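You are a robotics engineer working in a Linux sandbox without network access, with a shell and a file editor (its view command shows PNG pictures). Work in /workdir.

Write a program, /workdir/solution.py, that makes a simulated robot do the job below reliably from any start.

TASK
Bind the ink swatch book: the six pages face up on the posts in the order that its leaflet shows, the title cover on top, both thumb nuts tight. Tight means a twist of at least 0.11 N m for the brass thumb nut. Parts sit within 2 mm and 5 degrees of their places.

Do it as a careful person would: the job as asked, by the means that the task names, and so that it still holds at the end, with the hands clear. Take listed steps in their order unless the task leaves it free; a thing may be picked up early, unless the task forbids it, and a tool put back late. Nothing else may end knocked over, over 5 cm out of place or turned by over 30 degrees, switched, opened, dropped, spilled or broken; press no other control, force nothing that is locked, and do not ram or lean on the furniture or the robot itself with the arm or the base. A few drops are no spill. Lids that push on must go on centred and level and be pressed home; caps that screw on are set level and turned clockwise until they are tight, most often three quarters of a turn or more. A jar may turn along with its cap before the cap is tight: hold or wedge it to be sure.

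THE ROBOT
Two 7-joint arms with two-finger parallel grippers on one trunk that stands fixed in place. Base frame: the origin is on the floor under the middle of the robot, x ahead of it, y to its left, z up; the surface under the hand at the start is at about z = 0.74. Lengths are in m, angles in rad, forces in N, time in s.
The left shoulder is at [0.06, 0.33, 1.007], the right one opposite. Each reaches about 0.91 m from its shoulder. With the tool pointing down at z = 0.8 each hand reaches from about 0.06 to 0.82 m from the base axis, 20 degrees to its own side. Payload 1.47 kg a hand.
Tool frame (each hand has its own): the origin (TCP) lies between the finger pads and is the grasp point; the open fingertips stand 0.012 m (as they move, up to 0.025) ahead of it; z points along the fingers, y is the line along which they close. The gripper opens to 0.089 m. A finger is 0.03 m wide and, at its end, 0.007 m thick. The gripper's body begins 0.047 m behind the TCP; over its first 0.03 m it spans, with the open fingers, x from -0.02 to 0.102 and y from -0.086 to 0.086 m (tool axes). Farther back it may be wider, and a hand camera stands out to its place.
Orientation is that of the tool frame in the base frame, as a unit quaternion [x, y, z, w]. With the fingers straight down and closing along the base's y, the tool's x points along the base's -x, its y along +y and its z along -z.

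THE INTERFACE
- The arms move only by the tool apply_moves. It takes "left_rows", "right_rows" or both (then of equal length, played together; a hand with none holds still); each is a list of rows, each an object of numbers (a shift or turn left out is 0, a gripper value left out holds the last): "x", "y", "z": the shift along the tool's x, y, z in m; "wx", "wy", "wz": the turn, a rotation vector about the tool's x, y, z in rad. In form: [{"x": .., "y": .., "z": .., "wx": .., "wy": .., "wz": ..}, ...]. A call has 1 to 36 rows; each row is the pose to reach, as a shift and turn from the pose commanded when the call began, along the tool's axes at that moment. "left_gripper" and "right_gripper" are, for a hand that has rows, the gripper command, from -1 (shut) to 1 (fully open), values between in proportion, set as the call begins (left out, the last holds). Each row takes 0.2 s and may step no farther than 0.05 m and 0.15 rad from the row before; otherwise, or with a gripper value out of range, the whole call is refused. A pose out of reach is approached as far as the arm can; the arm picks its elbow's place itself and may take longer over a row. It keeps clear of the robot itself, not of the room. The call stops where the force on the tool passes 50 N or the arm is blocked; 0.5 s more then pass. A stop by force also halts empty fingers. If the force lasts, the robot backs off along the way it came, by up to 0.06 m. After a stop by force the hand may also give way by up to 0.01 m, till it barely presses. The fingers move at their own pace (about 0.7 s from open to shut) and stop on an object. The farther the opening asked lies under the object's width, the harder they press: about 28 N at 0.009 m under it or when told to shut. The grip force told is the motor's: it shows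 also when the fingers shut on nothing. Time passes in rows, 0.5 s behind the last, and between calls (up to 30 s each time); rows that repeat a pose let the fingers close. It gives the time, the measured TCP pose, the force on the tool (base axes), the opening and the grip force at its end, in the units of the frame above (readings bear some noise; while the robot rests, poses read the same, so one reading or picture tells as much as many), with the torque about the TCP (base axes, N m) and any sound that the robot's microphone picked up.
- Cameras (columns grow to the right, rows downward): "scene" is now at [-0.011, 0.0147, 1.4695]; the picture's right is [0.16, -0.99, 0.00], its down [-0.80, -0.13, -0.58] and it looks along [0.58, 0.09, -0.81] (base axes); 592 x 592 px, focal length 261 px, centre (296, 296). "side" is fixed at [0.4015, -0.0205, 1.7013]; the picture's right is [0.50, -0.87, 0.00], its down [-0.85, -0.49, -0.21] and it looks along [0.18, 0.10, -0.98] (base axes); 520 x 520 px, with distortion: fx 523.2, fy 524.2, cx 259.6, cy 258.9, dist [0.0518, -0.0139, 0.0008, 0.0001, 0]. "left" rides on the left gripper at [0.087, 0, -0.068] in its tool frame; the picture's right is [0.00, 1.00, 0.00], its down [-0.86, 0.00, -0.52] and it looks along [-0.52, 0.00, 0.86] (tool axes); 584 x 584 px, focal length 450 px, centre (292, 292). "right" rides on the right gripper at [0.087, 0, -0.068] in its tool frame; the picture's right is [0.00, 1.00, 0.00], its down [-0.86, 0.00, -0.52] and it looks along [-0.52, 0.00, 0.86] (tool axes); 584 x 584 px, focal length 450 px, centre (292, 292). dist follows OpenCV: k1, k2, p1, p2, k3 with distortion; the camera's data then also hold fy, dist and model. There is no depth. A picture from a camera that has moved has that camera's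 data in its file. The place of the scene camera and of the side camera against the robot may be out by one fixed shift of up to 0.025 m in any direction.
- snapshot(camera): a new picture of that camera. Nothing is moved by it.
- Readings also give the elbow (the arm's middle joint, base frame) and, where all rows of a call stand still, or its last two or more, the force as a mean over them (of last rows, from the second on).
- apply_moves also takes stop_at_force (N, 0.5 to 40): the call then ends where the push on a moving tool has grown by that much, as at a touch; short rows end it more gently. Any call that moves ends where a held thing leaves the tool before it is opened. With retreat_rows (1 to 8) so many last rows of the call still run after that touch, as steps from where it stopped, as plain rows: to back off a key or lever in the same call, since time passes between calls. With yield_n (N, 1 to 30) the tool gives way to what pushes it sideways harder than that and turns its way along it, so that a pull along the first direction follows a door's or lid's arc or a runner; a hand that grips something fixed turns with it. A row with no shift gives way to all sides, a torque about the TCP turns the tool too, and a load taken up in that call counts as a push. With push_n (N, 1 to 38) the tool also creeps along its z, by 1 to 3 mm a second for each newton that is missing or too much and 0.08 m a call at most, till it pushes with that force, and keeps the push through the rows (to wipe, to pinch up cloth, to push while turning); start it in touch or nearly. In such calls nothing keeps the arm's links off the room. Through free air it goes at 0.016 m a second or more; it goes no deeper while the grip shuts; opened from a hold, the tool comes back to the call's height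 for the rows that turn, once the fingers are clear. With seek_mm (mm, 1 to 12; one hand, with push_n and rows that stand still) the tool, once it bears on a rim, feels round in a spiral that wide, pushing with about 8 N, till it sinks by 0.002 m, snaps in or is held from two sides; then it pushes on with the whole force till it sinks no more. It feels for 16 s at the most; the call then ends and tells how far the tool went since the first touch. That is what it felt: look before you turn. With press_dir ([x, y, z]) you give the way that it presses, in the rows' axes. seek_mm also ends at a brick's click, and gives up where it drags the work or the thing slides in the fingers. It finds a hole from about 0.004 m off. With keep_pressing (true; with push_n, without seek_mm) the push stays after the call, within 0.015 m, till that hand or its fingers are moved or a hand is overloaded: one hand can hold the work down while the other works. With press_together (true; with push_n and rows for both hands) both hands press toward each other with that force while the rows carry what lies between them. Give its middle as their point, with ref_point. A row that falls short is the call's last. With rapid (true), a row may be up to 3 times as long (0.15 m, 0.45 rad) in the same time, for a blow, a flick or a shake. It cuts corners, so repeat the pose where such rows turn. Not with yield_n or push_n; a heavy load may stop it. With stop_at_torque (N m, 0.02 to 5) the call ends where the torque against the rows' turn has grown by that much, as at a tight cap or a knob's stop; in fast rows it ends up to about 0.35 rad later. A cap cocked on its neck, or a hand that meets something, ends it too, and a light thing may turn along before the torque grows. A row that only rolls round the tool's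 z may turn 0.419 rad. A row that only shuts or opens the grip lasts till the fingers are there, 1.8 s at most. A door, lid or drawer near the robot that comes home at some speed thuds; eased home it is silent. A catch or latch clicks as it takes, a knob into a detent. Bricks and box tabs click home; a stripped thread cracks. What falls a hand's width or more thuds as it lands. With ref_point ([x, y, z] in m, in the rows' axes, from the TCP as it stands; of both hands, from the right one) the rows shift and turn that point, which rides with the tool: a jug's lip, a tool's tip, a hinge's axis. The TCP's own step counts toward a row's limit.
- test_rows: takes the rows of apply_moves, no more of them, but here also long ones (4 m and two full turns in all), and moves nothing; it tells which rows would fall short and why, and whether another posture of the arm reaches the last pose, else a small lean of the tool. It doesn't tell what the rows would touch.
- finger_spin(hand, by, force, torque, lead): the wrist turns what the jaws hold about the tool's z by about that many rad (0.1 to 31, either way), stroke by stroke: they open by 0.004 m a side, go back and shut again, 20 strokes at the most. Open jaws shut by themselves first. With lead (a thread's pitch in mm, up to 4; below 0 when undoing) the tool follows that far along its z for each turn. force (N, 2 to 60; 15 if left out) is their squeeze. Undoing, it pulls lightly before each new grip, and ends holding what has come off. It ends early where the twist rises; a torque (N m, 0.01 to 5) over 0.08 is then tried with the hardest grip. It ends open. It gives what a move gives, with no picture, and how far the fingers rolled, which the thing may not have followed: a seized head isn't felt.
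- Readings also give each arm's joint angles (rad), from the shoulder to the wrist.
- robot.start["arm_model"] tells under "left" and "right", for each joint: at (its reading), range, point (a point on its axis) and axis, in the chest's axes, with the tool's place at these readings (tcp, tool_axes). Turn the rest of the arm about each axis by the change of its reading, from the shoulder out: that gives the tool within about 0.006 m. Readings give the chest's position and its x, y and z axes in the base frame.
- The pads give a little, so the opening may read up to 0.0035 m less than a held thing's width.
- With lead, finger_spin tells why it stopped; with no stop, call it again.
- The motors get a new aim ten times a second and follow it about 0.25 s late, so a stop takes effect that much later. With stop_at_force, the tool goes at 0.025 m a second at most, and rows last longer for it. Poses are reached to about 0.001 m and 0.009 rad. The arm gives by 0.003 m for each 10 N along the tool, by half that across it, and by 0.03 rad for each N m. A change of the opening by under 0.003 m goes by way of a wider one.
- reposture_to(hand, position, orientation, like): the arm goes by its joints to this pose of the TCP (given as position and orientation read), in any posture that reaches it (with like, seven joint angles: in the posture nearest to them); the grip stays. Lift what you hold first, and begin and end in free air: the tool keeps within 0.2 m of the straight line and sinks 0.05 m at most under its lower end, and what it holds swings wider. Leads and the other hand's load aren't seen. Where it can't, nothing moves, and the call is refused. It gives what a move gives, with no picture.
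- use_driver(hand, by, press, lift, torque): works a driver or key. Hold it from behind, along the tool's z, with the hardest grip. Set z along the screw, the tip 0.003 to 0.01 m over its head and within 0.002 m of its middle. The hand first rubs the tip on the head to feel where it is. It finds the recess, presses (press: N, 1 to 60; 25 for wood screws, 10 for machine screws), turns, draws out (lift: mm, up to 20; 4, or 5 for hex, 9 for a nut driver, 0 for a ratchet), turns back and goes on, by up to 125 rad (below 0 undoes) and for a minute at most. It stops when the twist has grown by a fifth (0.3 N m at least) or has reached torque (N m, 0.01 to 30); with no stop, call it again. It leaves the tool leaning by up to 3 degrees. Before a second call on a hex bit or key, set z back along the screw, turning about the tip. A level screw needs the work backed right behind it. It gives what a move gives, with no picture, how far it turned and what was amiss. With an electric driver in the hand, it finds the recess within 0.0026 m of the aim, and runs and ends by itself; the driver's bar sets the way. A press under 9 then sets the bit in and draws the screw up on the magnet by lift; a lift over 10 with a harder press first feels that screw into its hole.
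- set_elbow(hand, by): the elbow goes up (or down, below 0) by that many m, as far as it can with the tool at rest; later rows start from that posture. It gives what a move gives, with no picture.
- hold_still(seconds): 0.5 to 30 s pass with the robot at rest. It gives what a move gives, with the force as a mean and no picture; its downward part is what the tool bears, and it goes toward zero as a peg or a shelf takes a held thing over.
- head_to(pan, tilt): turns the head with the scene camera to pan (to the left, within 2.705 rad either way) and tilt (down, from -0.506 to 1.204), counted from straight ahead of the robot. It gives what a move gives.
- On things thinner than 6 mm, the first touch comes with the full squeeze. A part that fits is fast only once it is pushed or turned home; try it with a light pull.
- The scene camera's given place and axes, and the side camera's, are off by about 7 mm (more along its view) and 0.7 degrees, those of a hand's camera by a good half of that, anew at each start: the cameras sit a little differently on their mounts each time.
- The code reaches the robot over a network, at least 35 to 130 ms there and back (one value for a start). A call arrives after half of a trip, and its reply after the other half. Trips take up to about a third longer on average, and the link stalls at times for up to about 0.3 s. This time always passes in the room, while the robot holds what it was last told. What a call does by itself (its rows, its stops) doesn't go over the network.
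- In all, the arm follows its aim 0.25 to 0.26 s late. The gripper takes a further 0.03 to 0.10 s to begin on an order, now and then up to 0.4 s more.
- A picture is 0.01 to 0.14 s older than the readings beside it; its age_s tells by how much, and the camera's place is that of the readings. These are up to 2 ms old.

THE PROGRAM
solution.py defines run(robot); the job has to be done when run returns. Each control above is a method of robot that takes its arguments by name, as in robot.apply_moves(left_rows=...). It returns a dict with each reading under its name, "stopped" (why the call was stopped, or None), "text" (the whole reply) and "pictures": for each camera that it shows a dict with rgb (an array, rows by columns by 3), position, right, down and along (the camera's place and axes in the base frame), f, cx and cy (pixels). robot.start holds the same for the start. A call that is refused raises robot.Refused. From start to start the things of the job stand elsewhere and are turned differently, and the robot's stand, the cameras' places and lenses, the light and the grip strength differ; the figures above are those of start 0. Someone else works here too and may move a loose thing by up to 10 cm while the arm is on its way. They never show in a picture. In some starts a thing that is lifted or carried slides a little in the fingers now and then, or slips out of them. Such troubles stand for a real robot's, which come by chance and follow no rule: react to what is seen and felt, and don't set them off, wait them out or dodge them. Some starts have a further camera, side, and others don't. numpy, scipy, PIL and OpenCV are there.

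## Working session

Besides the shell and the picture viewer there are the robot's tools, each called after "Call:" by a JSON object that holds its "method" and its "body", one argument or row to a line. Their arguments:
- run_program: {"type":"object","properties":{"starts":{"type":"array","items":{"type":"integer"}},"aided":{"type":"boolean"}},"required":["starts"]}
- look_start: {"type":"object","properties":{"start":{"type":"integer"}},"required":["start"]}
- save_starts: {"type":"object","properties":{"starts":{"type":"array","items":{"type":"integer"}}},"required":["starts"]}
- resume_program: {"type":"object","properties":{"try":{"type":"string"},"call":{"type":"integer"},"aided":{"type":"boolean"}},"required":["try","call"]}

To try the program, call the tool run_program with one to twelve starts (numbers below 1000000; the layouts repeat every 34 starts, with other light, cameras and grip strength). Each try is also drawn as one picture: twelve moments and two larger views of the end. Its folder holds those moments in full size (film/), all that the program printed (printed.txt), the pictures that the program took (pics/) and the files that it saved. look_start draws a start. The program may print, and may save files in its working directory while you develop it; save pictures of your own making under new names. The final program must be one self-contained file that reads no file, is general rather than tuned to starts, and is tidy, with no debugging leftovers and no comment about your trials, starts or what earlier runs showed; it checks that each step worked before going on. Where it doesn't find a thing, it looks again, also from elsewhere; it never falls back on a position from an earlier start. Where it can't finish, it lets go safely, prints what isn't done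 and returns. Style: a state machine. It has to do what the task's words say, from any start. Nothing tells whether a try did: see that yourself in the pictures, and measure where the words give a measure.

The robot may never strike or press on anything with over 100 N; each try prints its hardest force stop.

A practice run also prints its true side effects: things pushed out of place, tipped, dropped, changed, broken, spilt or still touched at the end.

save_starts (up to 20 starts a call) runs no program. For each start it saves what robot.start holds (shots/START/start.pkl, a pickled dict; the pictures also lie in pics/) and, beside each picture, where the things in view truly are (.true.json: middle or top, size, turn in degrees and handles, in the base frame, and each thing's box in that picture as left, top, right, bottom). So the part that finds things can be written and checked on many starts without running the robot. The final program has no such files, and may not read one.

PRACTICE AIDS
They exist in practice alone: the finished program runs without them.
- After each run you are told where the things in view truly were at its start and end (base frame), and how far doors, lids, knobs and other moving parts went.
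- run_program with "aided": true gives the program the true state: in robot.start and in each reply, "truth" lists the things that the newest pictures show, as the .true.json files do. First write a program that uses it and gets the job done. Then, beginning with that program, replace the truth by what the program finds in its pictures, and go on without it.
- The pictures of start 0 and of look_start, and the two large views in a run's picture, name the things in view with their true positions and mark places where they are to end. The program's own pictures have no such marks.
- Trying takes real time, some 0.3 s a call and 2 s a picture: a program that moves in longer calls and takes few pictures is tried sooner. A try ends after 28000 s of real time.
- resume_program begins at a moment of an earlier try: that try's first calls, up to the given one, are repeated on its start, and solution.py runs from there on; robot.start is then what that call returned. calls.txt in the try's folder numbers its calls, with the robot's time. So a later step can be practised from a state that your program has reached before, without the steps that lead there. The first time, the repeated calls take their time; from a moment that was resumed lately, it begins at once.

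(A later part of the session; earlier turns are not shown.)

```bash
cd /workdir && sed -n 585,680p runs/020_start222/log.txt | cut -c1-260; cat dev/z_dev.py
```

```text
    c312 LOOK v107 r [ 475.6 -190.6  826.3] y60 p0 r-0
      brass_spots 0.0s: [array([ 487. , -182.8])]
    c313 t643 apply_ r n17 [ 476.9 -188.4  826. ] y-180 p0 r-0 o88.7 g0 F[-0.6 -0.2  0.1] el[ 14.1 -29.3 129.1] q[ 0.6  0.1 -0.3  0.3] gripper=1.0 
    c314 LOOK v108 r [ 476.2 -188.7  826.4] y-180 p0 r0
      brass_spots 0.0s: [array([ 487.8, -183.5])]
    c315 t648 apply_ r n17 [ 475.9 -188.6  825.9] y-60 p0 r0 o88.7 g0 F[-0.4 -0.5 -0.1] el[ 14.4 -29.8 129. ] q[ 0.4  0.1 -0.1 -1.8] gripper=1.0 
    c316 LOOK v109 r [ 476.4 -189.1  826.2] y-60 p0 r0
      brass_spots 0.0s: [array([ 486.2, -182.3])]
      brass_spots 0.0s: [array([ 487. , -182.8])]
      brass_spots 0.0s: [array([ 487.8, -183.5])]
      brass_spots 0.0s: [array([ 486.2, -182.3])]
      measure_nut 1.4s: [ 487.  -183.1  746.3] tilt179.1 az-71 s0.94/1.00 T[ 487. -183.  745.] yaw-103.0 tilt180 T[617. 102. 778.] yaw25.0 tilt0
PICK_NUT 1 t648 c316 real1086
      plan_nut_grasp 7.6s: right [ 473.3 -186.7  768.3] y-165 p-60 r0 open30 touchFalse then 15
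    c317 t658 apply_ r n2 [ 476.6 -189.9  839.5] y-60 p0 r0 o88.7 g0 F[-0.3  0.5  0.3] el[ 13.3 -30.5 129.4] q[ 0.4  0.1 -0.1 -1.8]  
    c318 t663 apply_ r n18 [ 472.1 -186.4  804.1] y-165 p-60 r0 o29.8 g0 F[ 0.1  0.  -0.3] el[ 20.6 -14.4 118.8] q[ 1.   0.8 -0.6  0.5] gripper=-0.33 
    c319 t664 set_el r n0 [ 472.4 -186.2  804.3] y-165 p-60 r0 o29.8 g0 F[ 0.5  0.  -0.1] el[ 23.5 -20.  120.9] q[ 0.7  0.7 -0.3  0.2] by=0.02 
    c320 LOOK v110 r [ 472.2 -185.9  803.8] y-165 p-60 r0
      best_nut 0.0s: [ 486.1 -183.3  746.3] tilt180.0 az-117 s0.88/1.00 T[ 487. -183.  745.] yaw-103.0 tilt180 T[617. 102. 778.] yaw25.0 tilt0
    c321 t665 apply_ r n2 [ 472.3 -186.8  785.5] y-165 p-60 r-0 o29.8 g0 F[-1.   0.6 -0.3] el[ 25.5 -19.1 118.3] q[ 0.7  0.8 -0.3  0.3]  
    c322 t668 apply_ r n10 [ 472.7 -186.3  768.1] y-165 p-60 r0 o29.8 g0 F[0.1 0.3 0.2] el[ 26.4 -18.1 116.5] q[ 0.7  0.8 -0.3  0.3] t_force=3.5 
    c323 t669 apply_ r n1 [ 472.7 -186.3  768.3] y-165 p-60 r0 o19.9 g23 F[ 0.8 -0.3 -0.1] el[ 26.4 -18.1 116.5] q[ 0.7  0.8 -0.3  0.3] gripper=-0.82 
    c324 LOOK v111 r [ 472.8 -186.4  768. ] y-165 p-60 r0
      best_nut 0.0s: [ 486.1 -183.1  746.3] tilt180.0 az-58 s0.83/0.84 T[ 486. -183.  746.] yaw-103.0 tilt180 T[617. 102. 778.] yaw25.0 tilt0
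    c325 t670 apply_ r n2 [ 472.3 -186.6  798.9] y-165 p-60 r0 o19.9 g22 F[ 0.5  0.4 -0.1] el[ 24.3 -19.5 120.2] q[ 0.7  0.7 -0.3  0.2]  
LAY_NUT_DOWN 1 t670 c325 real1114
    c326 t674 apply_ r n21 [ 463.9 -190.5  834. ] y131 p-3 r-26 o19.9 g22 F[ 0.2  0.5 -0.5] el[ 12.9 -42.1 127.9] q[-1.4  0.3  1.5  1.9]  STOP stopped in row 13 (right hand): the arm was blocked (forearm on something outside); the commanded pose is now the mea
      LEAN the right forearm leant on something, up to 53 N
      LEAN hardest press of base, trunk or arm so far: 46 N
RECOVER 1 t674 c326 real1122 !! stopped in row 13 (right hand): the arm was blocked (forearm on something outside); the commanded pose is now the measured one
    c327 t676 apply_ r n2 [ 461.8 -186.9  839.9] y133 p-5 r-25 o19.9 g22 F[-0.8 -0.1  0. ] el[ 12.  -41.1 128.8] q[-1.5  0.3  1.6  1.9]  STOP stopped in row 2 (right hand): the arm was blocked (forearm on something outside); the commanded pose is now the measu
      LEAN the right forearm leant on something, up to 74 N
      LEAN hardest press of base, trunk or arm so far: 73 N
LAY_NUT_DOWN 1 t676 c327 real1124
    c328 t678 apply_ r n10 [ 462.1 -188.7  838.1] y128 p-2 r-24 o19.9 g22 F[ 0.3 -0.3 -0.4] el[ 11.7 -40.8 129.1] q[-1.5  0.3  1.6  1.8]  STOP stopped in row 3 (right hand): the arm was blocked (forearm on something outside); the commanded pose is now the meas
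      LEAN the right forearm leant on something, up to 70 N
RECOVER 1 t678 c328 real1126 !! stopped in row 3 (right hand): the arm was blocked (forearm on something outside); the commanded pose is now the measured one
    c329 t680 apply_ r n2 [ 462.3 -188.   851.1] y129 p-2 r-24 o19.9 g21 F[ 0.4 -0.5 -0.2] el[ 10.6 -41.1 129. ] q[-1.6  0.3  1.8  1.7]  STOP stopped in row 2 (right hand): the arm was blocked (forearm on something outside); the commanded pose is now the measu
      LEAN the right forearm leant on something, up to 36 N
LAY_NUT_DOWN 1 t680 c329 real1128
    c330 t682 apply_ r n9 [ 462.8 -192.5  846.2] y120 p3 r-20 o19.9 g22 F[-0.2  0.5  0.6] el[ 10.9 -40.9 128.9] q[-1.6  0.3  1.8  1.7]  STOP stopped in row 3 (right hand): the arm was blocked (forearm on something outside); the commanded pose is now the measur
      LEAN the right forearm leant on something, up to 58 N
RECOVER 1 t682 c330 real1131 !! stopped in row 3 (right hand): the arm was blocked (forearm on something outside); the commanded pose is now the measured one
    c331 t683 apply_ r n2 [ 462.7 -191.   861.2] y120 p2 r-20 o19.9 g22 F[ 0.8  0.6 -0.6] el[  9.9 -42.  128.8] q[-1.7  0.3  1.9  1.7]  STOP stopped in row 2 (right hand): the arm was blocked (forearm on something outside); the commanded pose is now the measur
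      LEAN the right forearm leant on something, up to 32 N
LAY_NUT_DOWN 1 t683 c331 real1132
    c332 t684 apply_ r n8 [ 460.9 -192.7  855.9] y114 p6 r-18 o19.9 g22 F[ 0.  -0.1 -0.6] el[ 10.7 -42.2 128.6] q[-1.6  0.4  1.8  1.7]  STOP stopped in row 3 (right hand): the arm was blocked (forearm on something outside); the commanded pose is now the measur
      LEAN the right forearm leant on something, up to 41 N
RECOVER 1 t684 c332 real1134 !! stopped in row 3 (right hand): the arm was blocked (forearm on something outside); the commanded pose is now the measured one
    c333 t686 apply_ r n2 [ 457.6 -188.3  861.4] y116 p4 r-18 o19.9 g21 F[-0.5 -0.8 -0.9] el[  9.9 -40.8 128.9] q[-1.7  0.3  2.   1.7]  STOP stopped in row 2 (right hand): the arm was blocked (forearm on something outside); the commanded pose is now the measur
      LEAN the right forearm leant on something, up to 57 N
LAY_NUT_DOWN 1 t686 c333 real1136
    c334 t688 apply_ r n8 [ 455.1 -187.9  786.9] y90 p15 r0 o19.9 g22 F[ 0.8 -0.7 -0.2] el[ 17.3 -39.6 127.5] q[-0.9  0.4  1.1  1.9]  
    c335 t689 set_el r n0 [ 455.1 -187.6  787. ] y90 p15 r0 o19.9 g22 F[-0.3 -0.2 -1.1] el[ 17.  -36.9 127.9] q[-0.7  0.3  1.   1.7] by=0.01 
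    c336 t692 apply_ r n13 [ 456.8 -187.7  771.3] y90 p15 r0 o19.9 g22 F[-0.1  0.  -0.2] el[ 18.3 -37.6 127.3] q[-0.7  0.3  0.9  1.7] t_force=3.5 STOP stopped in row 12 (right hand): the force on the tool changed by as much as was asked; the commanded pose now
    c337 t693 apply_ r n1 [ 456.8 -187.7  771.3] y90 p15 r-0 o31.7 g0 F[ 0.4  0.  -0.3] el[ 18.3 -37.6 127.3] q[-0.7  0.3  0.9  1.7] gripper=-0.28 
    c338 t694 apply_ r n2 [ 457.4 -188.   806. ] y90 p15 r0 o31.7 g0 F[-0.6 -0.5 -0.6] el[ 15.6 -35.8 129. ] q[-0.8  0.2  1.   1.7]  
FIND_NUT 1 t694 c338 real1146
    c339 t695 apply_ r n2 [ 456.3 -187.5  830.7] y90 p15 r0 o31.7 g0 F[ 0.  -1.1  0.6] el[ 12.6 -33.6 129.6] q[-0.9  0.1  1.1  1.6]  
    c340 t697 apply_ r n7 [ 457.4 -171.7  826.2] y60 p0 r-0 o88.3 g0 F[ 0.7 -0.5 -0.8] el[ 14.6 -33.5 129.2] q[-0.6  0.2  0.9  2.6] gripper=1.0 
    c341 LOOK v112 r [ 457.4 -171.2  826.5] y60 p0 r-0
      brass_spots 0.0s: [array([ 456.9, -171.3])]
    c342 t702 apply_ r n17 [ 457.1 -170.3  826.3] y-180 p0 r-0 o88.3 g0 F[-1.2 -0.5 -0.4] el[ 17.  -39.1 127.7] q[-0.9  0.4  1.3  0.7] gripper=1.0 
    c343 t703 set_el r n0 [ 456.7 -170.9  825.8] y180 p0 r-0 o88.3 g0 F[0.  0.2 0.4] el[ 15.6 -35.2 128.6] q[-0.7  0.2  1.1  0.6] by=0.02 
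    c344 LOOK v113 r [ 456.3 -170.7  826. ] y180 p0 r-0
      brass_spots 0.0s: [array([ 455.9, -173.3])]
    c345 t707 apply_ r n17 [ 457.1 -167.1  829.1] y-59 p1 r0 o88.3 g0 F[-0.3 -0.7  0.1] el[ 18.6 -43.5 125.7] q[-1.   0.5  1.4 -1.2] gripper=1.0 
      LEAN the right forearm leant on something, up to 45 N
    c346 t708 set_el r n0 [ 458.  -167.7  828.4] y-60 p0 r0 o88.3 g0 F[ 0.6 -0.4  0.3] el[ 18.7 -42.9 125.6] q[-1.   0.5  1.4 -1.2] by=0.04 STOP stopped (right hand): the arm was blocked (forearm on something outside); the commanded pose is now the measured on
      LEAN the right forearm leant on something, up to 57 N
    c347 LOOK v114 r [ 457.9 -168.2  828.5] y-60 p0 r-0
      brass_spots 0.0s: [array([ 458.3, -173.8])]
      brass_spots 0.0s: [array([ 456.9, -171.3])]
      brass_spots 0.0s: [array([ 455.9, -173.3])]
      brass_spots 0.0s: [array([ 458.3, -173.8])]
      measure_nut 1.1s: [ 457.4 -171.4  752.2] tilt90.6 az91 s0.93/1.00 T[ 457. -173.  750.] yaw-180.0 tilt90 T[617. 102. 778.] yaw25.0 tilt0
PICK_NUT 1 t708 c347 real1165
      plan_nut_grasp 1.2s: right [ 457.2 -156.   771.2] y-89 p15 r0 open30 touchFalse then -70
    c348 t713 apply_ r n8 [ 455.6 -155.2  805.6] y-89 p15 r1 o30.1 g0 F[-0.4  0.7 -0.2] el[ 21.7 -36.7 125.5] q[-0.5  0.5  1.1 -0.5] gripper=-0.33 
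      LEAN the right forearm leant on something, up to 7 N
    c349 t714 set_el r n0 [ 455.8 -154.9  805.6] y-89 p15 r0 o30.1 g0 F[ 1.2 -0.2  0.5] el[ 18.2 -31.  127.7] q[-0.1  0.3  0.6 -0.7] by=0.03 
    c350 LOOK v115 r [ 455.9 -155.1  805.6] y-89 p15 r0
      best_nut 0.0s: [ 457.8 -170.8  752.2] tilt90.6 az91 s0.92/1.00 T[ 457. -173.  750.] yaw-180.0 tilt90 T[617. 102. 778.] yaw25.0 tilt0
    c351 t715 apply_ r n2 [ 458.1 -155.8  788.7] y-89 p15 r0 o30.1 g0 F[ 0.1  0.  -0.4] el[ 19.7 -31.3 126.9] q[-0.1  0.3  0.6 -0.7]  
    c352 t718 apply_ r n10 [ 457.4 -155.3  771.2] y-89 p15 r-0 o30.1 g0 F[0.5 1.  0.3] el[ 20.9 -30.8 126.6] q[-0.   0.4  0.5 -0.6] t_force=3.5 
    c353 t719 apply_ r n1 [ 457.5 -155.3  771.3] y-89 p15 r-0 o19.5 g22 F[-0.4 -0.1 -1.1] el[ 20.9 -30.8 126.6] q[-0.   0.4  0.5 -0.6] gripper=-0.82 
    c354 LOOK v116 r [ 457.3 -155.8  771.6] y-89 p15 r-0
      best_nut 0.0s: [ 457.7 -171.6  752.2] tilt90.6 az91 s0.74/0.70 T[ 458. -173.  750.] yaw-179.0 tilt90 T[617. 102. 778.] yaw25.0 tilt0
    c355 t720 apply_ r n2 [ 457.1 -155.2  801.7] y-89 p15 r-0 o19.5 g22 F[-0.1  0.   0.5] el[ 18.8 -30.9 127.4] q[-0.1  0.3  0.6 -0.7]  
LAY_NUT_DOWN 1 t720 c355 real1181
    c356 t724 apply_ r n22 [ 457.2 -153.7  840.5] y170 p-5 r44 o8.3 g0 F[0.3 0.4 0.6] el[ 21.1 -24.  124.7] q[0.4 0.5 0.3 1.2]  STOP stopped in row 16 (right hand): the held thing left the tool; the commanded pose is now the measured one
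RECOVER 1 t724 c356 real1187 !! stopped in row 16 (right hand): the held thing left the tool; the commanded pose is now the measured one
    c357 t725 apply_ r n2 [ 458.1 -154.5  870.3] y170 p-5 r44 o8.3 g0 F[-0.7  0.  -0.1] el[ 20.3 -25.  125.7] q[0.4 0.4 0.3 1.2]  
CHOOSE 1 t725 c357 real1188
FIND_NUT 1 t725 c357 real1188
    c358 t729 apply_ r n18 [ 446.6 -169.1  827.3] y60 p-0 r0 o88.8 g0 F[-0.3  0.9  0.2] el[ 12.7 -30.5 129.8] q[0.2 0.1 0.2 2.5] gripper=1.0 


# ================= development logging (not part of the final program)
import time as _time, traceback as _tb, json as _json, pickle as _pickle
_LOG = open("log.txt", "a", buffering=1)
_S = dict(n=0, truth=[], b=None, t0=_time.time())
np.set_printoptions(precision=1, suppress=True, linewidth=200)
def _log(*a): print(*a, file=_LOG)
def _d(P):
    if P is None: return 'None'
    y = math.atan2(-P.R[0, 1], P.R[1, 1])
    return f"{P.p*1e3} y{y/DEG:.0f} p{-math.asin(np.clip(P.R[2,0],-1,1))/DEG:.0f} r{math.asin(np.clip(P.R[2,1],-1,1))/DEG:.0f}"
def _t(P): return f"{P.p*1e3} yaw{P.yaw/DEG:.1f} tilt{P.tilt/DEG:.1f}"
def _truth(key):
    return ' '.join(f"T{np.array(t['centre'])*1e3} yaw{t.get('yaw')} tilt{t.get('tilt')}" for t in _S['truth'] if key in t['name'])
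_act = Rig.act
def _act2(self, control, **k):
    r = _act(self, control, **k); _S['n'] += 1
    h = k.get('hand') or ('left' if 'left_rows' in k else 'right' if 'right_rows' in k else _S.get('h', 'left')); _S['h'] = h
    H = self.hands[HANDS.index(h)]
    extra = {a: b for a, b in k.items() if not a.endswith('rows') and a not in ('hand', 'position', 'orientation', 'like')}
    _log(f"    c{_S['n']} t{r['time']:.0f} {control[:6]} {h[0]} n{len(k.get(h+'_rows',[]))} {_d(H.pose)} o{H.opening*1e3:.1f} g{H.read('grip_force'):.0f} F{np.array(H.read('ft_force'))} el{np.array(H.read('elbow'))*100} q{np.array(H.read('joint angles'))[[0,1,2,6]]}",
         ' '.join(f"{a[-7:]}={np.round(b,2)}" for a, b in extra.items()), 'STOP ' + r['stopped'][:150] if r['stopped'] else '')
    if control in ('finger_spin', 'hold_still') or 'seek_mm' in k or 'stop_at_torque' in k:
        _log('      >>', ' | '.join(l for l in r['text'].split('\n') if not l.startswith(('left_', 'right_', 'time', 'chest', 'head'))), H.read('wrist_torque'))
    for l in r['text'].split('\n'):
        if 'leant' in l or ('hardest press' in l and l != _S.get('press')):
            _log('      LEAN', l); _S['press'] = l if 'hardest' in l else _S.get('press')
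        if 'sound' in l or 'heard' in l: _log('      SOUND', l)
    return r
Rig.act = _act2
_vi = View.__init__
def _vi2(self, picture, hand):
    _vi(self, picture, hand); _S['pic'] = _S.get('pic', 0) + 1; self.k = _S['pic']
    cv2.imwrite(f"v{self.k:03d}.png", np.asarray(picture['rgb'])[..., ::-1])
    meta = {a: b for a, b in picture.items() if a != 'rgb'}
    _pickle.dump(dict(meta=meta, hand=hand.name, opening=hand.opening, mp=hand.mount_error.p, mR=hand.mount_error.R, fe=hand.frame_error, truth=_S['truth']), open(f"v{self.k:03d}.pkl", 'wb'))
View.__init__ = _vi2
_look = Hand.look
def _look2(self):
    v = _look(self); _S['n'] += 1
    _log(f"    c{_S['n']} LOOK v{v.k} {self.name[0]} {_d(v.tool)}")
    return v
Hand.look = _look2
def _wrap(name, show):
    f = globals()[name]
    def g(*a, **k):
        t = _time.time(); r = f(*a, **k)
        if _S.get('depth', 0) == 0 or name not in ('refit_sheet', 'best_nut'): _log(f"      {name} {_time.time()-t:.1f}s:", show(r, *a) if r is not None else None)
        return r
    globals()[name] = g
def _deep(name):
    f = globals()[name]
    def g(*a, **k):
        _S['depth'] = 1
        try: return f(*a, **k)
        finally: _S['depth'] = 0
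    globals()[name] = g
_deep('find_sheets'); _deep('measure_nut')
_wrap('refit_sheet', lambda r, *a: f"{r.name} {_t(r.pose)} s{r.support:.2f}/{r.seen:.2f} {_truth(r.name)}")
_wrap('find_sheets', lambda r, *a: '; '.join(f"{n} {_t(s.pose)} s{s.support:.2f}" for n, s in r.items()))
_wrap('find_cover', lambda r, *a: f"{_t(r.pose)} s{r.support:.2f}")
_wrap('read_leaflet', lambda r, *a: r)
_wrap('leaflet_foot', lambda r, *a: r)
_wrap('brass_spots', lambda r, *a: [p[:2] * 1e3 for p in r[:6]])
for _n in ('best_nut', 'measure_nut'): _wrap(_n, lambda r, *a: f"{r.pose.p*1e3} tilt{r.pose.tilt/DEG:.1f} az{math.atan2(r.axis[1],r.axis[0])/DEG:.0f} s{r.support:.2f}/{r.seen:.2f} {_truth('nut')}")
for _n in ('plan_sheet_grasp', 'plan_nut_grasp', 'plan_nut_rescue'): _wrap(_n, lambda r, *a: f"{r.hand.name} {_d(r.pose)} open{r.opening*1e3:.0f} touch{r.touch} then {_d(r.then) if isinstance(r.then,Pose) else r.then and round(r.then/DEG)}")
def _method(name, show):
    f = getattr(Binder, name)
    def g(self, *a, **k):
        r = f(self, *a, **k); _log(f"      {name}:", show(self, r) if r is not None else None); return r
    setattr(Binder, name, g)
_method('calibrate', lambda b, r: f"mount {b.hand.mount_error.p*1e3} {turn_vector(b.hand.mount_error.R)/DEG} " + '; '.join(f"{n} {_t(s.pose)} s{s.support:.2f}" for n, s in r.items()))
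_method('measure_cover', lambda b, r: f"{_t(r.pose)} s{r.support:.2f} {_truth('post')}")
_method('see_held_sheet', lambda b, r: f"grip {b.grip.p*1e3}")
_method('see_held_nut', lambda b, r: f"grip {b.grip.p*1e3} axis {b.grip.R[:,2]*100}")
_step = Binder.step
def _step2(self, state):
    _log(f"{state.name} {self.job} t{self.rig.reading['time']:.0f} c{_S['n']} real{_time.time()-_S['t0']:.0f}" + (f" !! {self.trouble}" if state.name in ('RECOVER', 'GIVE_UP') else ''))
    sc = self.scene
    if state.name == 'RECOVER' and isinstance(self.trouble, Exception) and not isinstance(self.trouble, Trouble): _log('  BUG Error ' + ''.join(_tb.format_exception(self.trouble))[-900:])
    _pickle.dump(dict(cover=sc.cover and (sc.cover.pose.p, sc.cover.pose.R), foot=sc.leaflet_foot, risers=[(r.p, r.R) for r in sc.risers.values()], sheets={n: (s.pose.p, s.pose.R) for n, s in sc.sheets.items()},
                      bound=sc.bound, nuts=[(n.pose.p, n.pose.R) for n in sc.nuts], on_post=[n and (n.pose.p, n.pose.R) for n in sc.on_post], job=self.job, state=state.name,
                      hands={h.name: (h.mount_error.p, h.mount_error.R, h.frame_error, h.offset) for h in self.rig.hands}, hand=self.hand.name, order=self.order, tight=self.tight, seated=self.seated,
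                      grip=self.grip and (self.grip.p, self.grip.R), width=self.width), open(f"s{_S['n']:03d}.pkl", 'wb'))
    return _step(self, state)
Binder.step = _step2
class _Robot:
    def __init__(s, r): s._r = r
    def __getattr__(s, n):
        f = getattr(s._r, n)
        if n != 'snapshot': return f
        def g(**k):
            r = f(**k); _S['truth'] = r.get('truth') or []; return r
        return g
def run(robot):
    b = Binder(_Robot(robot))
    try: b.run()
    except Exception: _log(_tb.format_exc()); print('CRASH', _tb.format_exc()[-300:])
    _log(f"END t{b.rig.reading['time']:.0f} real{_time.time()-_S['t0']:.0f}")
_wrap('plan_push', lambda r, *a: f"{r[0].name} {_d(r[1])} shift {r[2]*1e3} touch{r[3]}")
```

```bash
cd /workdir && cat src/g_work.py && cat src/h_binder.py | head -280
```

```text
# ---------------------------------------------------------------- getting about and looking
OVERVIEW_SPOTS = ((0.6, 0.2), (0.6, -0.2), (0.6, 0.0), (0.72, 0.3), (0.72, -0.3), (0.5, 0.3), (0.5, -0.3), (0.5, 0.0))
CALIBRATION_VIEWS = ((90, 0, 0), (90, -28, 2), (180, -15, 1), (270, 0, 2), (270, -28, 0))       # yaw, pitch, which page
NO_LOAD = np.zeros((0, 3))


def overview_pose(x, y):
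    """The tool pose for a picture of this spot from high above, with the wrist well ahead of the shoulder."""
    return aim(np.array([x, y, TABLE_GUESS]), 0.47, downward(math.pi, np.interp(x, [0.5, 0.6, 0.72], [-8, -18, -33]) * DEG))


class Worker:
    """Takes the hands about over the table and keeps the scene up to date from their pictures."""

    def __init__(self, robot):
        self.rig = Rig(robot)
        self.scene = Scene()
        self.hand = self.rig.hands[0]

    @property
    def hands(self):
        return [self.hand, self.hand.other]

    def go(self, goal, opening=None, load=NO_LOAD):
        """Take the working hand to a pose."""
        openings = (round(self.hand.opening, 3), round(self.hand.opening if opening is None else opening, 3))
        corners = route(self.scene, self.hand, goal, openings, load) if self.scene.cover else [goal]
        if opening is not None and len(corners) > 1 and self.hand.pose.p[2] < corners[0].p[2] - 0.01:
            self.hand.travel(corners.pop(0))
        self.hand.travel(*corners, opening=opening)

    def park(self, hand):
        if gap(hand.pose, hand.parking) > 0.02:
            self.hand = hand
            self.go(hand.parking)

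    def use(self, hand):
        """Make this hand the working one, with the other out of its way."""
        self.park(hand.other)
        self.hand = hand

    def look_at(self, target, distance, yaw, pitch=0.0, hands=None):
        """A picture of a place, from about that yaw and pitch of the tool; None if no hand gets there."""
        found = viewpoint(self.scene, hands or self.hands, target, distance, yaw, pitch)
        if found is None:
            return None
        self.use(found[0])
        self.go(found[1], MAX_OPENING)
        return self.hand.look()

    def looks_at(self, target, distance, angles, hands=None):
        """Pictures of a place, taken one by one as they are asked for; angles are yaws and pitches in degrees."""
        for yaw, pitch in angles:
            view = self.look_at(target, distance, yaw * DEG, pitch * DEG, hands)
            if view:
                yield view

    def overviews(self, near=None):
        """Pictures from high over the table, taken one by one as they are asked for."""
        for x, y in sorted(OVERVIEW_SPOTS, key=lambda spot: 0 if near is None else np.linalg.norm(near[:2] - spot) + abs(spot[0] - 0.6)):
            hand, pose = min(self.hands, key=lambda hand: abs(hand.parking.p[1] - y)), overview_pose(x, y)
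            if gap(hand.pose, pose) < 0.01:
                yield hand.look()
            elif self.scene.cover is None or self.scene.effort(hand, pose) < math.inf:
                self.use(hand)
                self.go(pose, MAX_OPENING)
                yield hand.look()

    def sheets_in(self, view, lost=None):
        """The loose sheets in a picture. One that is lost is also sought leaning on the posts."""
        scene = self.scene
        z = (scene.board.p[2] if scene.cover else TABLE_GUESS + BOARD_SIZE[2]) + RISER_SIZE[2]
        middle = view.on_level(view.centre, z)
        sheets = list(find_sheets(view, [level(middle)], 1.6 * np.linalg.norm(middle - view.camera.p)).values())
        if lost:
            slopes = [scene.cover.pose @ Pose(UP * 0.6 * POST_HEIGHT, turn(35 * DEG * axis)) for axis in ring(8)]
            sheets += find_sheets(view, slopes, 0.2, [lost]).values()
        return {sheet.name: sheet for sheet in sorted(sheets, key=lambda sheet: sheet.support)
                if sheet.name not in scene.bound and abs(sheet.pose.p[2] - z) < 0.045}

    def note_nuts(self, view, apart=0.02):
        """Add to the scene what looks like a loose nut in a picture from above, if it is so far apart from the known ones."""
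        scene = self.scene
        for spot in brass_spots(view, scene.board.p[2] + NUT_DISC / 2):
            x, y, _ = scene.board.local(spot)
            posts = view.on_level(view.pixels([scene.post(0), scene.post(1)]), spot[2])
            new = np.linalg.norm(posts - spot, axis=1).min() > 0.02 and not scene.nuts_near(spot, apart)
            if new and y < scene.leaflet_foot and abs(x) < BOARD_SIZE[0] / 2 + 0.2:
                scene.nuts.append(Nut(Pose(spot)))

    def calibrate(self):
        """Fit the working hand's camera mount to pictures of the pages nearest to it. Returns them, or None."""
        hand = self.hand
        pages = sorted((sheet for sheet in self.scene.sheets.values() if sheet.name != TITLE),
                       key=lambda sheet: -sheet.pose.p[1] * hand.side)[:3]
        pages.sort(key=lambda sheet: sheet.pose.p[1])
        views = [view for yaw, pitch, k in CALIBRATION_VIEWS
                 for view in self.looks_at(pages[k % len(pages)].pose.p, 0.22, [(yaw, pitch)], [hand])]
        sheets, matches = {}, []
        for view in reversed(views):
            for name, seen in self.sheets_in(view).items():
                sheet = sheets.setdefault(name, Sheet(name, seen.pose))
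                if gap(seen.pose, sheet.pose) < 0.025:
                    matches.append(Match(seen, view, 2))
                    matches[-1].part = sheet
        if len({match.view for match in matches}) < 4:
            return None
        before, parts = hand.mount_error, list(sheets.values())
        adjust(parts, matches, (40, 20, 10, 5, 3, 2, 1), hand)
        for part in parts:
            if part.pose.tilt < 3 * DEG:
                part.anchor, part.slack = level(part.pose.p, part.pose.yaw), np.array(ON_A_LEVEL)
        for reach in (3, 2, 2):
            matches = [Match(match.part, match.view, reach) for match in matches]
            adjust(parts, matches, (reach, 0.5 * reach, 0.3 * reach), hand)
        if np.median([part.support for part in parts]) < 0.8 or gap(hand.mount_error, Pose(np.zeros(3))) > 0.02:
            hand.mount_error = before
            return None
        return sheets

    def measure_cover(self, guess, slack, stack=0.0):
        """The back cover and its posts as close pictures of the working hand show them near a guessed pose, or None."""
        views, away = [], 180 + 90 * self.hand.side
        for view in self.looks_at(guess.raised(stack).p, 0.19, [(away, 0), (180, -5), (-away, 0), (away, -25)], [self.hand]):
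            views.append(view)
            if len(views) > 1:
                first = None if stack else find_cover(views[0], guess, 0.2) or find_cover(view, guess, 0.2)
                cover = refit_cover(first.pose if first else guess, views, slack, stack, [nut is None for nut in self.scene.on_post])
                if cover.support > 0.65:
                    return cover
        return None

    def measure_loose_nut(self, near):
        """The nut near a place, with its pose settled on what it lies on where it is flat; None if there is none."""
        views, nut = [], None
        for view in self.looks_at(near, 0.17, [(60, 0), (180, 0), (300, 0), (120, -25), (240, -25)]):
            spots = brass_spots(view, near[2])
            if not views and not any(np.linalg.norm(spot - near) < 0.03 for spot in spots):
                return None
            views.append(view)
            nut = measure_nut(views, near) if len(views) > 2 else None
            if nut:
                break
        if nut and abs(nut.axis[2]) > math.cos(9 * DEG):
            up = UP * np.sign(nut.axis[2])
            excess = self.scene.heights(nut.pose.p) - nut_height(slope(up))
            nut.pose = Pose(nut.pose.p - UP * excess * (abs(excess) < 0.0015), upright_along(up))
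        return nut

    def nut_on_post(self, index, views):
        """The nut that these pictures show on a post, at whatever height, or None."""
        tip = self.scene.post(index)
        lowest = self.scene.stack - POST_HEIGHT + NUT_FOOT
        nut = best_nut([Pose(tip + UP * z) for z in np.arange(lowest, NUT_FOOT + 0.001, 0.002)], views,
                       (0.0006, 0.0006, 0.02, 0.01, 0.01, 0.01), Pose(tip))
        return nut if nut.support > 0.45 else None


# ---------------------------------------------------------------- the job
State = enum.Enum("State", "STAND_BY SURVEY READ_LEAFLET CALIBRATE_HAND CHOOSE "
                           "FIND_SHEET PICK_SHEET PUSH_SHEET THREAD_SHEET BACK_OFF LAY_SHEET_DOWN CHECK_SHEET PRESS_SHEET FIND_POSTS "
                           "FIND_NUT PICK_NUT LAY_NUT_DOWN SET_NUT SPIN_NUT TIGHTEN INSPECT RECOVER GIVE_UP CLEAR")
MOST_TRIES = 20                            # of one state for one part
HOVER = 0.035
TOUCH = 3.5                                # N, the push at which a careful move ends
PUSH = 8.0                                 # N, the most with which a sheet is pushed along
THREADING_ASIDE = np.vstack([np.zeros((2, 3)), 0.0012 * ring(4)])       # where to aim, try by try
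SQUEEZE = 0.012                            # how much less than a thing's width the fingers are told to close to


class Binder(Worker):
    """The state machine. Each state is the method of its name, and returns the state that follows."""

    def __init__(self, robot):
        super().__init__(robot)
        self.order = None                  # the names of the sheets, from the bottom up
        self.calibrated = []
        self.seated = [False, False]       # for each post, whether its nut has been run down
        self.tight = [False, False]
        self.job = None                    # the name of the sheet, or the index of the post, that is being worked on
        self.nut = None                    # the loose nut that is meant for that post
        self.grip = None                   # the pose of the held thing in the tool frame
        self.width = None
        self.rest_pitch = None             # the tool's pitch at which the held nut is to be laid down
        self.posts_seen_by = None
        self.failed = []                   # tool poses of grasps that did not hold
        self.pushed = []                   # pushes that the sheet has had where it lies
        self.tries = collections.Counter()         # of each state for each job
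        self.lately = collections.Counter()        # of each state since the part was chosen or last picked up
        self.trouble = None

    def run(self):
        state = State.STAND_BY
        while state:
            state = self.step(state)

    def step(self, state):
        self.tries[state, self.job] += 1
        self.lately[state] += 1
        if self.tries[state, self.job] > MOST_TRIES * (3 if state in (State.CHOOSE, State.RECOVER) else 1):
            self.trouble = f"{state.name} was tried too often" + (f" (last: {self.trouble})" if self.trouble else "")
            state = State.GIVE_UP
        try:
            return getattr(self, state.name.lower())()
        except Exception as trouble:       # a Trouble, a refused call or a failed fit: the hand is made safe alike
            self.trouble = trouble
            return {State.GIVE_UP: State.CLEAR, State.CLEAR: None}.get(state, State.RECOVER)

    def start_afresh(self):
        self.failed, self.pushed = [], []
        self.lately.clear()

    # ------------------------------------------------------------ getting to know the table
    def stand_by(self):
        for hand, spot in zip(self.rig.hands, OVERVIEW_SPOTS):
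            hand.reposture(overview_pose(*spot))
        return State.SURVEY

    def survey(self):
        scene, views, covers = self.scene, [], []
        for view in self.overviews():
            views.append(view)
            sheets = self.sheets_in(view)
            scene.sheets.update(sheets)
            if sheets:
                covers += filter(None, [find_cover(view, level(view.on_level(view.centre, cover_level(sheets))), 0.75)])
            if len(views) > 1 and covers and len(scene.sheets) > len(INKS):
                break
        if not covers or len(scene.sheets) < 3:
            raise Trouble("the kit is not to be seen")
        scene.set_cover(max(covers, key=lambda cover: cover.support))
        scene.leaflet_foot = leaflet_foot(views, scene.board)
        for hand in self.hands:
            hand.parking.p[1] = scene.board.p[1] + hand.side * (BOARD_SIZE[0] / 2 + 0.05)
        for view in views:
            self.note_nuts(view)
        return State.CHOOSE

    def read_leaflet(self):
        plane = self.scene.leaflet(LEAFLET_LEAN) @ Pose([0, 0.18, 0])
        for yaw, hand in itertools.product((30, 50, 15), self.hands):
            pose = aim(plane.place([0, 0.045, 0]), 0.58, downward(hand.side * yaw * DEG, 15 * DEG, hand.side * 30 * DEG))
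            if self.scene.effort(hand, pose) < math.inf:
                self.use(hand)
                self.go(pose, MAX_OPENING)
                inks = read_leaflet(hand.look(), plane)
                if inks:
                    self.order = inks + [TITLE]
                    return State.CHOOSE
        raise Trouble("the leaflet can't be read")

    def calibrate_hand(self):
        scene = self.scene
        self.use(next(hand for hand in self.hands if hand not in self.calibrated))
        sheets = self.calibrate()
        cover = sheets and self.measure_cover(level([*scene.cover.pose.p[:2], cover_level(sheets)], scene.cover.pose.yaw), ON_A_LEVEL)
        if not cover:
            raise Trouble("the camera can't be calibrated")
        shift = scene.cover.pose.p - cover.pose.p if self.calibrated else np.zeros(3)
        if not self.calibrated:
            scene.set_cover(cover)
        self.hand.shift_frame(shift)
        for name, sheet in sheets.items():
            scene.sheets[name] = Sheet(name, sheet.pose.shifted(shift))
        self.calibrated.append(self.hand)
        for sheet in scene.sheets.values():
            scene.put_riser_under(sheet)
        return State.CHOOSE

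    def choose(self):
        scene = self.scene
        self.start_afresh()
        if self.order is None:
            return State.READ_LEAFLET
        if len(self.calibrated) < len(self.hands):
            return State.CALIBRATE_HAND
        if len(scene.bound) < len(self.order):
            self.job = self.order[len(scene.bound)]
            return State.PICK_SHEET if self.job in scene.sheets else State.FIND_SHEET
        if not all(self.seated):
            self.job = self.seated.index(False)
            return State.SPIN_NUT if scene.on_post[self.job] else State.FIND_NUT
        if not all(self.tight):
            self.job = self.tight.index(False)
            return State.TIGHTEN
        return State.INSPECT

    # ------------------------------------------------------------ the sheets
    def find_sheet(self):
        scene = self.scene
        last = scene.sheets.pop(self.job, None)
        near = (last or scene.cover).pose.p
        angles = [(180, -25), (90, -25), (270, -25)]
        for view in itertools.chain(self.looks_at(near, 0.27, angles[:1]), self.looks_at(near, 0.22, angles[1:]), self.overviews(near)):
            scene.sheets.update(self.sheets_in(view, self.job))
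            sheet = scene.sheets.get(self.job)
            if sheet:
                if last is None or gap(sheet.pose, last.pose) > 0.015:
                    self.failed, self.pushed = [], []
                return State.CHECK_SHEET if scene.threaded(sheet) else State.PICK_SHEET
        raise Trouble(f"the {self.job} sheet is not to be seen")

    def pick_sheet(self):
        scene, name = self.scene, self.job
        daring = self.lately[State.PUSH_SHEET] > 2
        grasp = plan_sheet_grasp(scene, scene.sheets[name], self.hands, self.failed, daring)
        if grasp is None or len(self.failed) > 1:
            self.trouble = f"the {name} sheet can't be grasped where it lies"
            return State.PUSH_SHEET if self.lately[State.FIND_SHEET] else State.FIND_SHEET
        self.use(grasp.hand)
        hand = self.hand
        self.go(grasp.pose.raised(HOVER), grasp.opening)
        view = hand.look()
        sheet = refit_sheet(name, scene.sheets[name].pose, [view], 0.55 if self.lately[State.FIND_SHEET] == 0 else 0.3)
        if sheet is None or sheet.read_name(view) not in (name, None):
            self.failed.append(grasp.pose)
            return State.FIND_SHEET
        scene.sheets[name] = sheet
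        if not self.tries[State.FIND_SHEET, name]:
            scene.put_riser_under(sheet)
        first, grasp = grasp, plan_sheet_grasp(scene, sheet, [hand], self.failed, daring, grasp.pose)
        if grasp is None or gap(grasp.pose, first.pose) > 0.02:
            return State.PICK_SHEET
        if not self.close_on(grasp):
            return State.FIND_SHEET
        self.grip = hand.pose.inverse() @ scene.sheets.pop(name).pose
        self.failed.append(grasp.pose)
        hand.travel(hand.pose.raised(0.03))
        self.see_held_sheet()
        self.start_afresh()
        return State.THREAD_SHEET

    def push_sheet(self):
        """Push a sheet that has fallen badly to where it can be grasped."""
        self.failed = []
        push = plan_push(self.scene, self.scene.sheets[self.job], self.hands, self.pushed)
        if push is None:
            return State.FIND_SHEET
        self.pushed.append(push)
        self.use(push.hand)
        hand = self.hand
        self.go(push.pose.raised(HOVER), 0.0)
        hand.lower(push.pose.raised(-0.003 * push.touch), TOUCH, 0.008)
        if hand.pose.p[2] < push.pose.p[2] + 0.002:
            start = hand.pose
            hand.move(start.raised(-0.0008 * push.touch), start.raised(-0.0008 * push.touch).shifted(push.shift), step=0.004, stop_at_force=PUSH)
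            hand.move(hand.pose.shifted(0.4 * (start.p - hand.pose.p)), step=0.004, stop_at_force=PUSH)
        hand.travel(hand.pose.raised(HOVER))
        return State.FIND_SHEET

    def close_on(self, grasp):
        """Go down to a grasp and close the fingers. Returns whether they hold a thing of the right width."""
        hand = self.hand
        hand.travel(grasp.pose.raised(HOVER / 2), opening=grasp.opening if abs(grasp.opening - hand.opening) > 0.003 else None)
        hand.lower(grasp.pose.raised(-0.006 * grasp.touch), TOUCH, 0.008)
        if hand.pose.p[2] < grasp.pose.p[2] + 0.004:
            hand.set_opening(grasp.width - SQUEEZE)
            if hand.holds(grasp.width):
                self.width = grasp.width
                return True
            hand.set_opening(grasp.opening)
        self.failed.append(grasp.pose)
        hand.travel(hand.pose.raised(HOVER))
        return False

    def see_held_sheet(self):
        """Take a picture and bring the grip up to date. Returns the sheet's pose."""
        view = self.hand.look()
        guesses = [view.tool @ self.grip @ level([x, 0, 0], yaw) for x in (0, -0.01, 0.01) for yaw in (0, -0.2, 0.2, -0.35, 0.35)]
        fits = (refit_sheet(self.job, guess, [view], 0.3) for guess in guesses)
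        sheet = next(filter(None, fits), None) if self.hand.holds(self.width) else None
        if sheet is None:
            raise Trouble(f"the {self.job} sheet is not seen in the hand")
        self.grip = view.tool.inverse() @ sheet.pose
        return sheet.pose

    def sheet_load(self):
        x, y, z = sheet_size(self.job)
        return self.grip.place(grid(np.linspace(-x / 2, x / 2, 5), [-y / 2, y / 2], [-z]))

    def thread_sheet(self):
        scene, hand, name = self.scene, self.hand, self.job
        holes = HOLES - UP * sheet_size(name)[2]
        posts = np.array([scene.post(0), scene.post(1)])
        aside = THREADING_ASIDE[self.lately[State.BACK_OFF] % len(THREADING_ASIDE)]
        for over in (TRAVEL_GAP, 0.003, 0.003, 0.003, 0.003):
            seat = threading_pose(scene, hand, name, self.grip, self.width)[1]
            if seat is None:
                return State.LAY_SHEET_DOWN
            above = seat.raised(scene.post_top + over - (seat @ self.grip).place(holes)[:, 2].min())
            self.go(above.shifted(aside), load=self.sheet_load())
            miss = self.see_held_sheet().place(holes) - posts - aside
            if over < TRAVEL_GAP and np.linalg.norm(miss[:, :2], axis=1).max() < 0.0008:
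                break
        seat = threading_pose(scene, hand, name, self.grip, self.width)[1] or seat
        stopped = hand.lower(seat.shifted(aside), TOUCH, 0.02)
        if not hand.holds(self.width):
            raise Trouble(stopped)
        if stopped and (hand.pose @ self.grip).place(holes)[:, 2].max() > scene.post_top - 0.003:
            return State.BACK_OFF
        self.let_go()
        return State.CHECK_SHEET

    def back_off(self):
        """Lift a sheet whose holes have missed the posts."""
        self.hand.travel(self.hand.pose.raised(TRAVEL_GAP))
        self.see_held_sheet()
        return State.THREAD_SHEET if self.lately[State.BACK_OFF] < len(THREADING_ASIDE) else State.LAY_SHEET_DOWN

    def let_go(self):
        """Open the fingers, note where the held thing now is, and rise."""
        hand = self.hand
        self.note_held_thing()
        hand.set_opening(self.width + SQUEEZE)
        hand.travel(hand.pose.raised(HOVER))

    def note_held_thing(self):
        """Hand the held thing back to the scene, at the place under the hand."""
        pose, self.grip = self.hand.pose @ self.grip, None
        if self.job in self.order:
            self.scene.sheets[self.job] = Sheet(self.job, pose.raised(sheet_size(self.job)[2] - self.scene.heights(pose.p)))
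        else:
            self.nut = Nut(pose.raised(NUT_FOOT - self.scene.heights(pose.p)))
            self.scene.nuts.append(self.nut)

    def lay_sheet_down(self):
        pose = sheet_rest_pose(self.scene, self.hand, self.job, self.grip, self.width)
        if pose is None:
            pose = self.hand.pose.raised(-self.scene.heights(self.hand.pose.place(self.sheet_load())).min())
        self.go(pose.raised(0.015), load=self.sheet_load())
        self.hand.lower(pose, TOUCH)
        self.let_go()
        return State.FIND_POSTS if self.lately[State.BACK_OFF] > 1 else State.FIND_SHEET

    def check_sheet(self):
        """Make sure that the right sheet lies flat on the stack, with the posts through its holes."""
```

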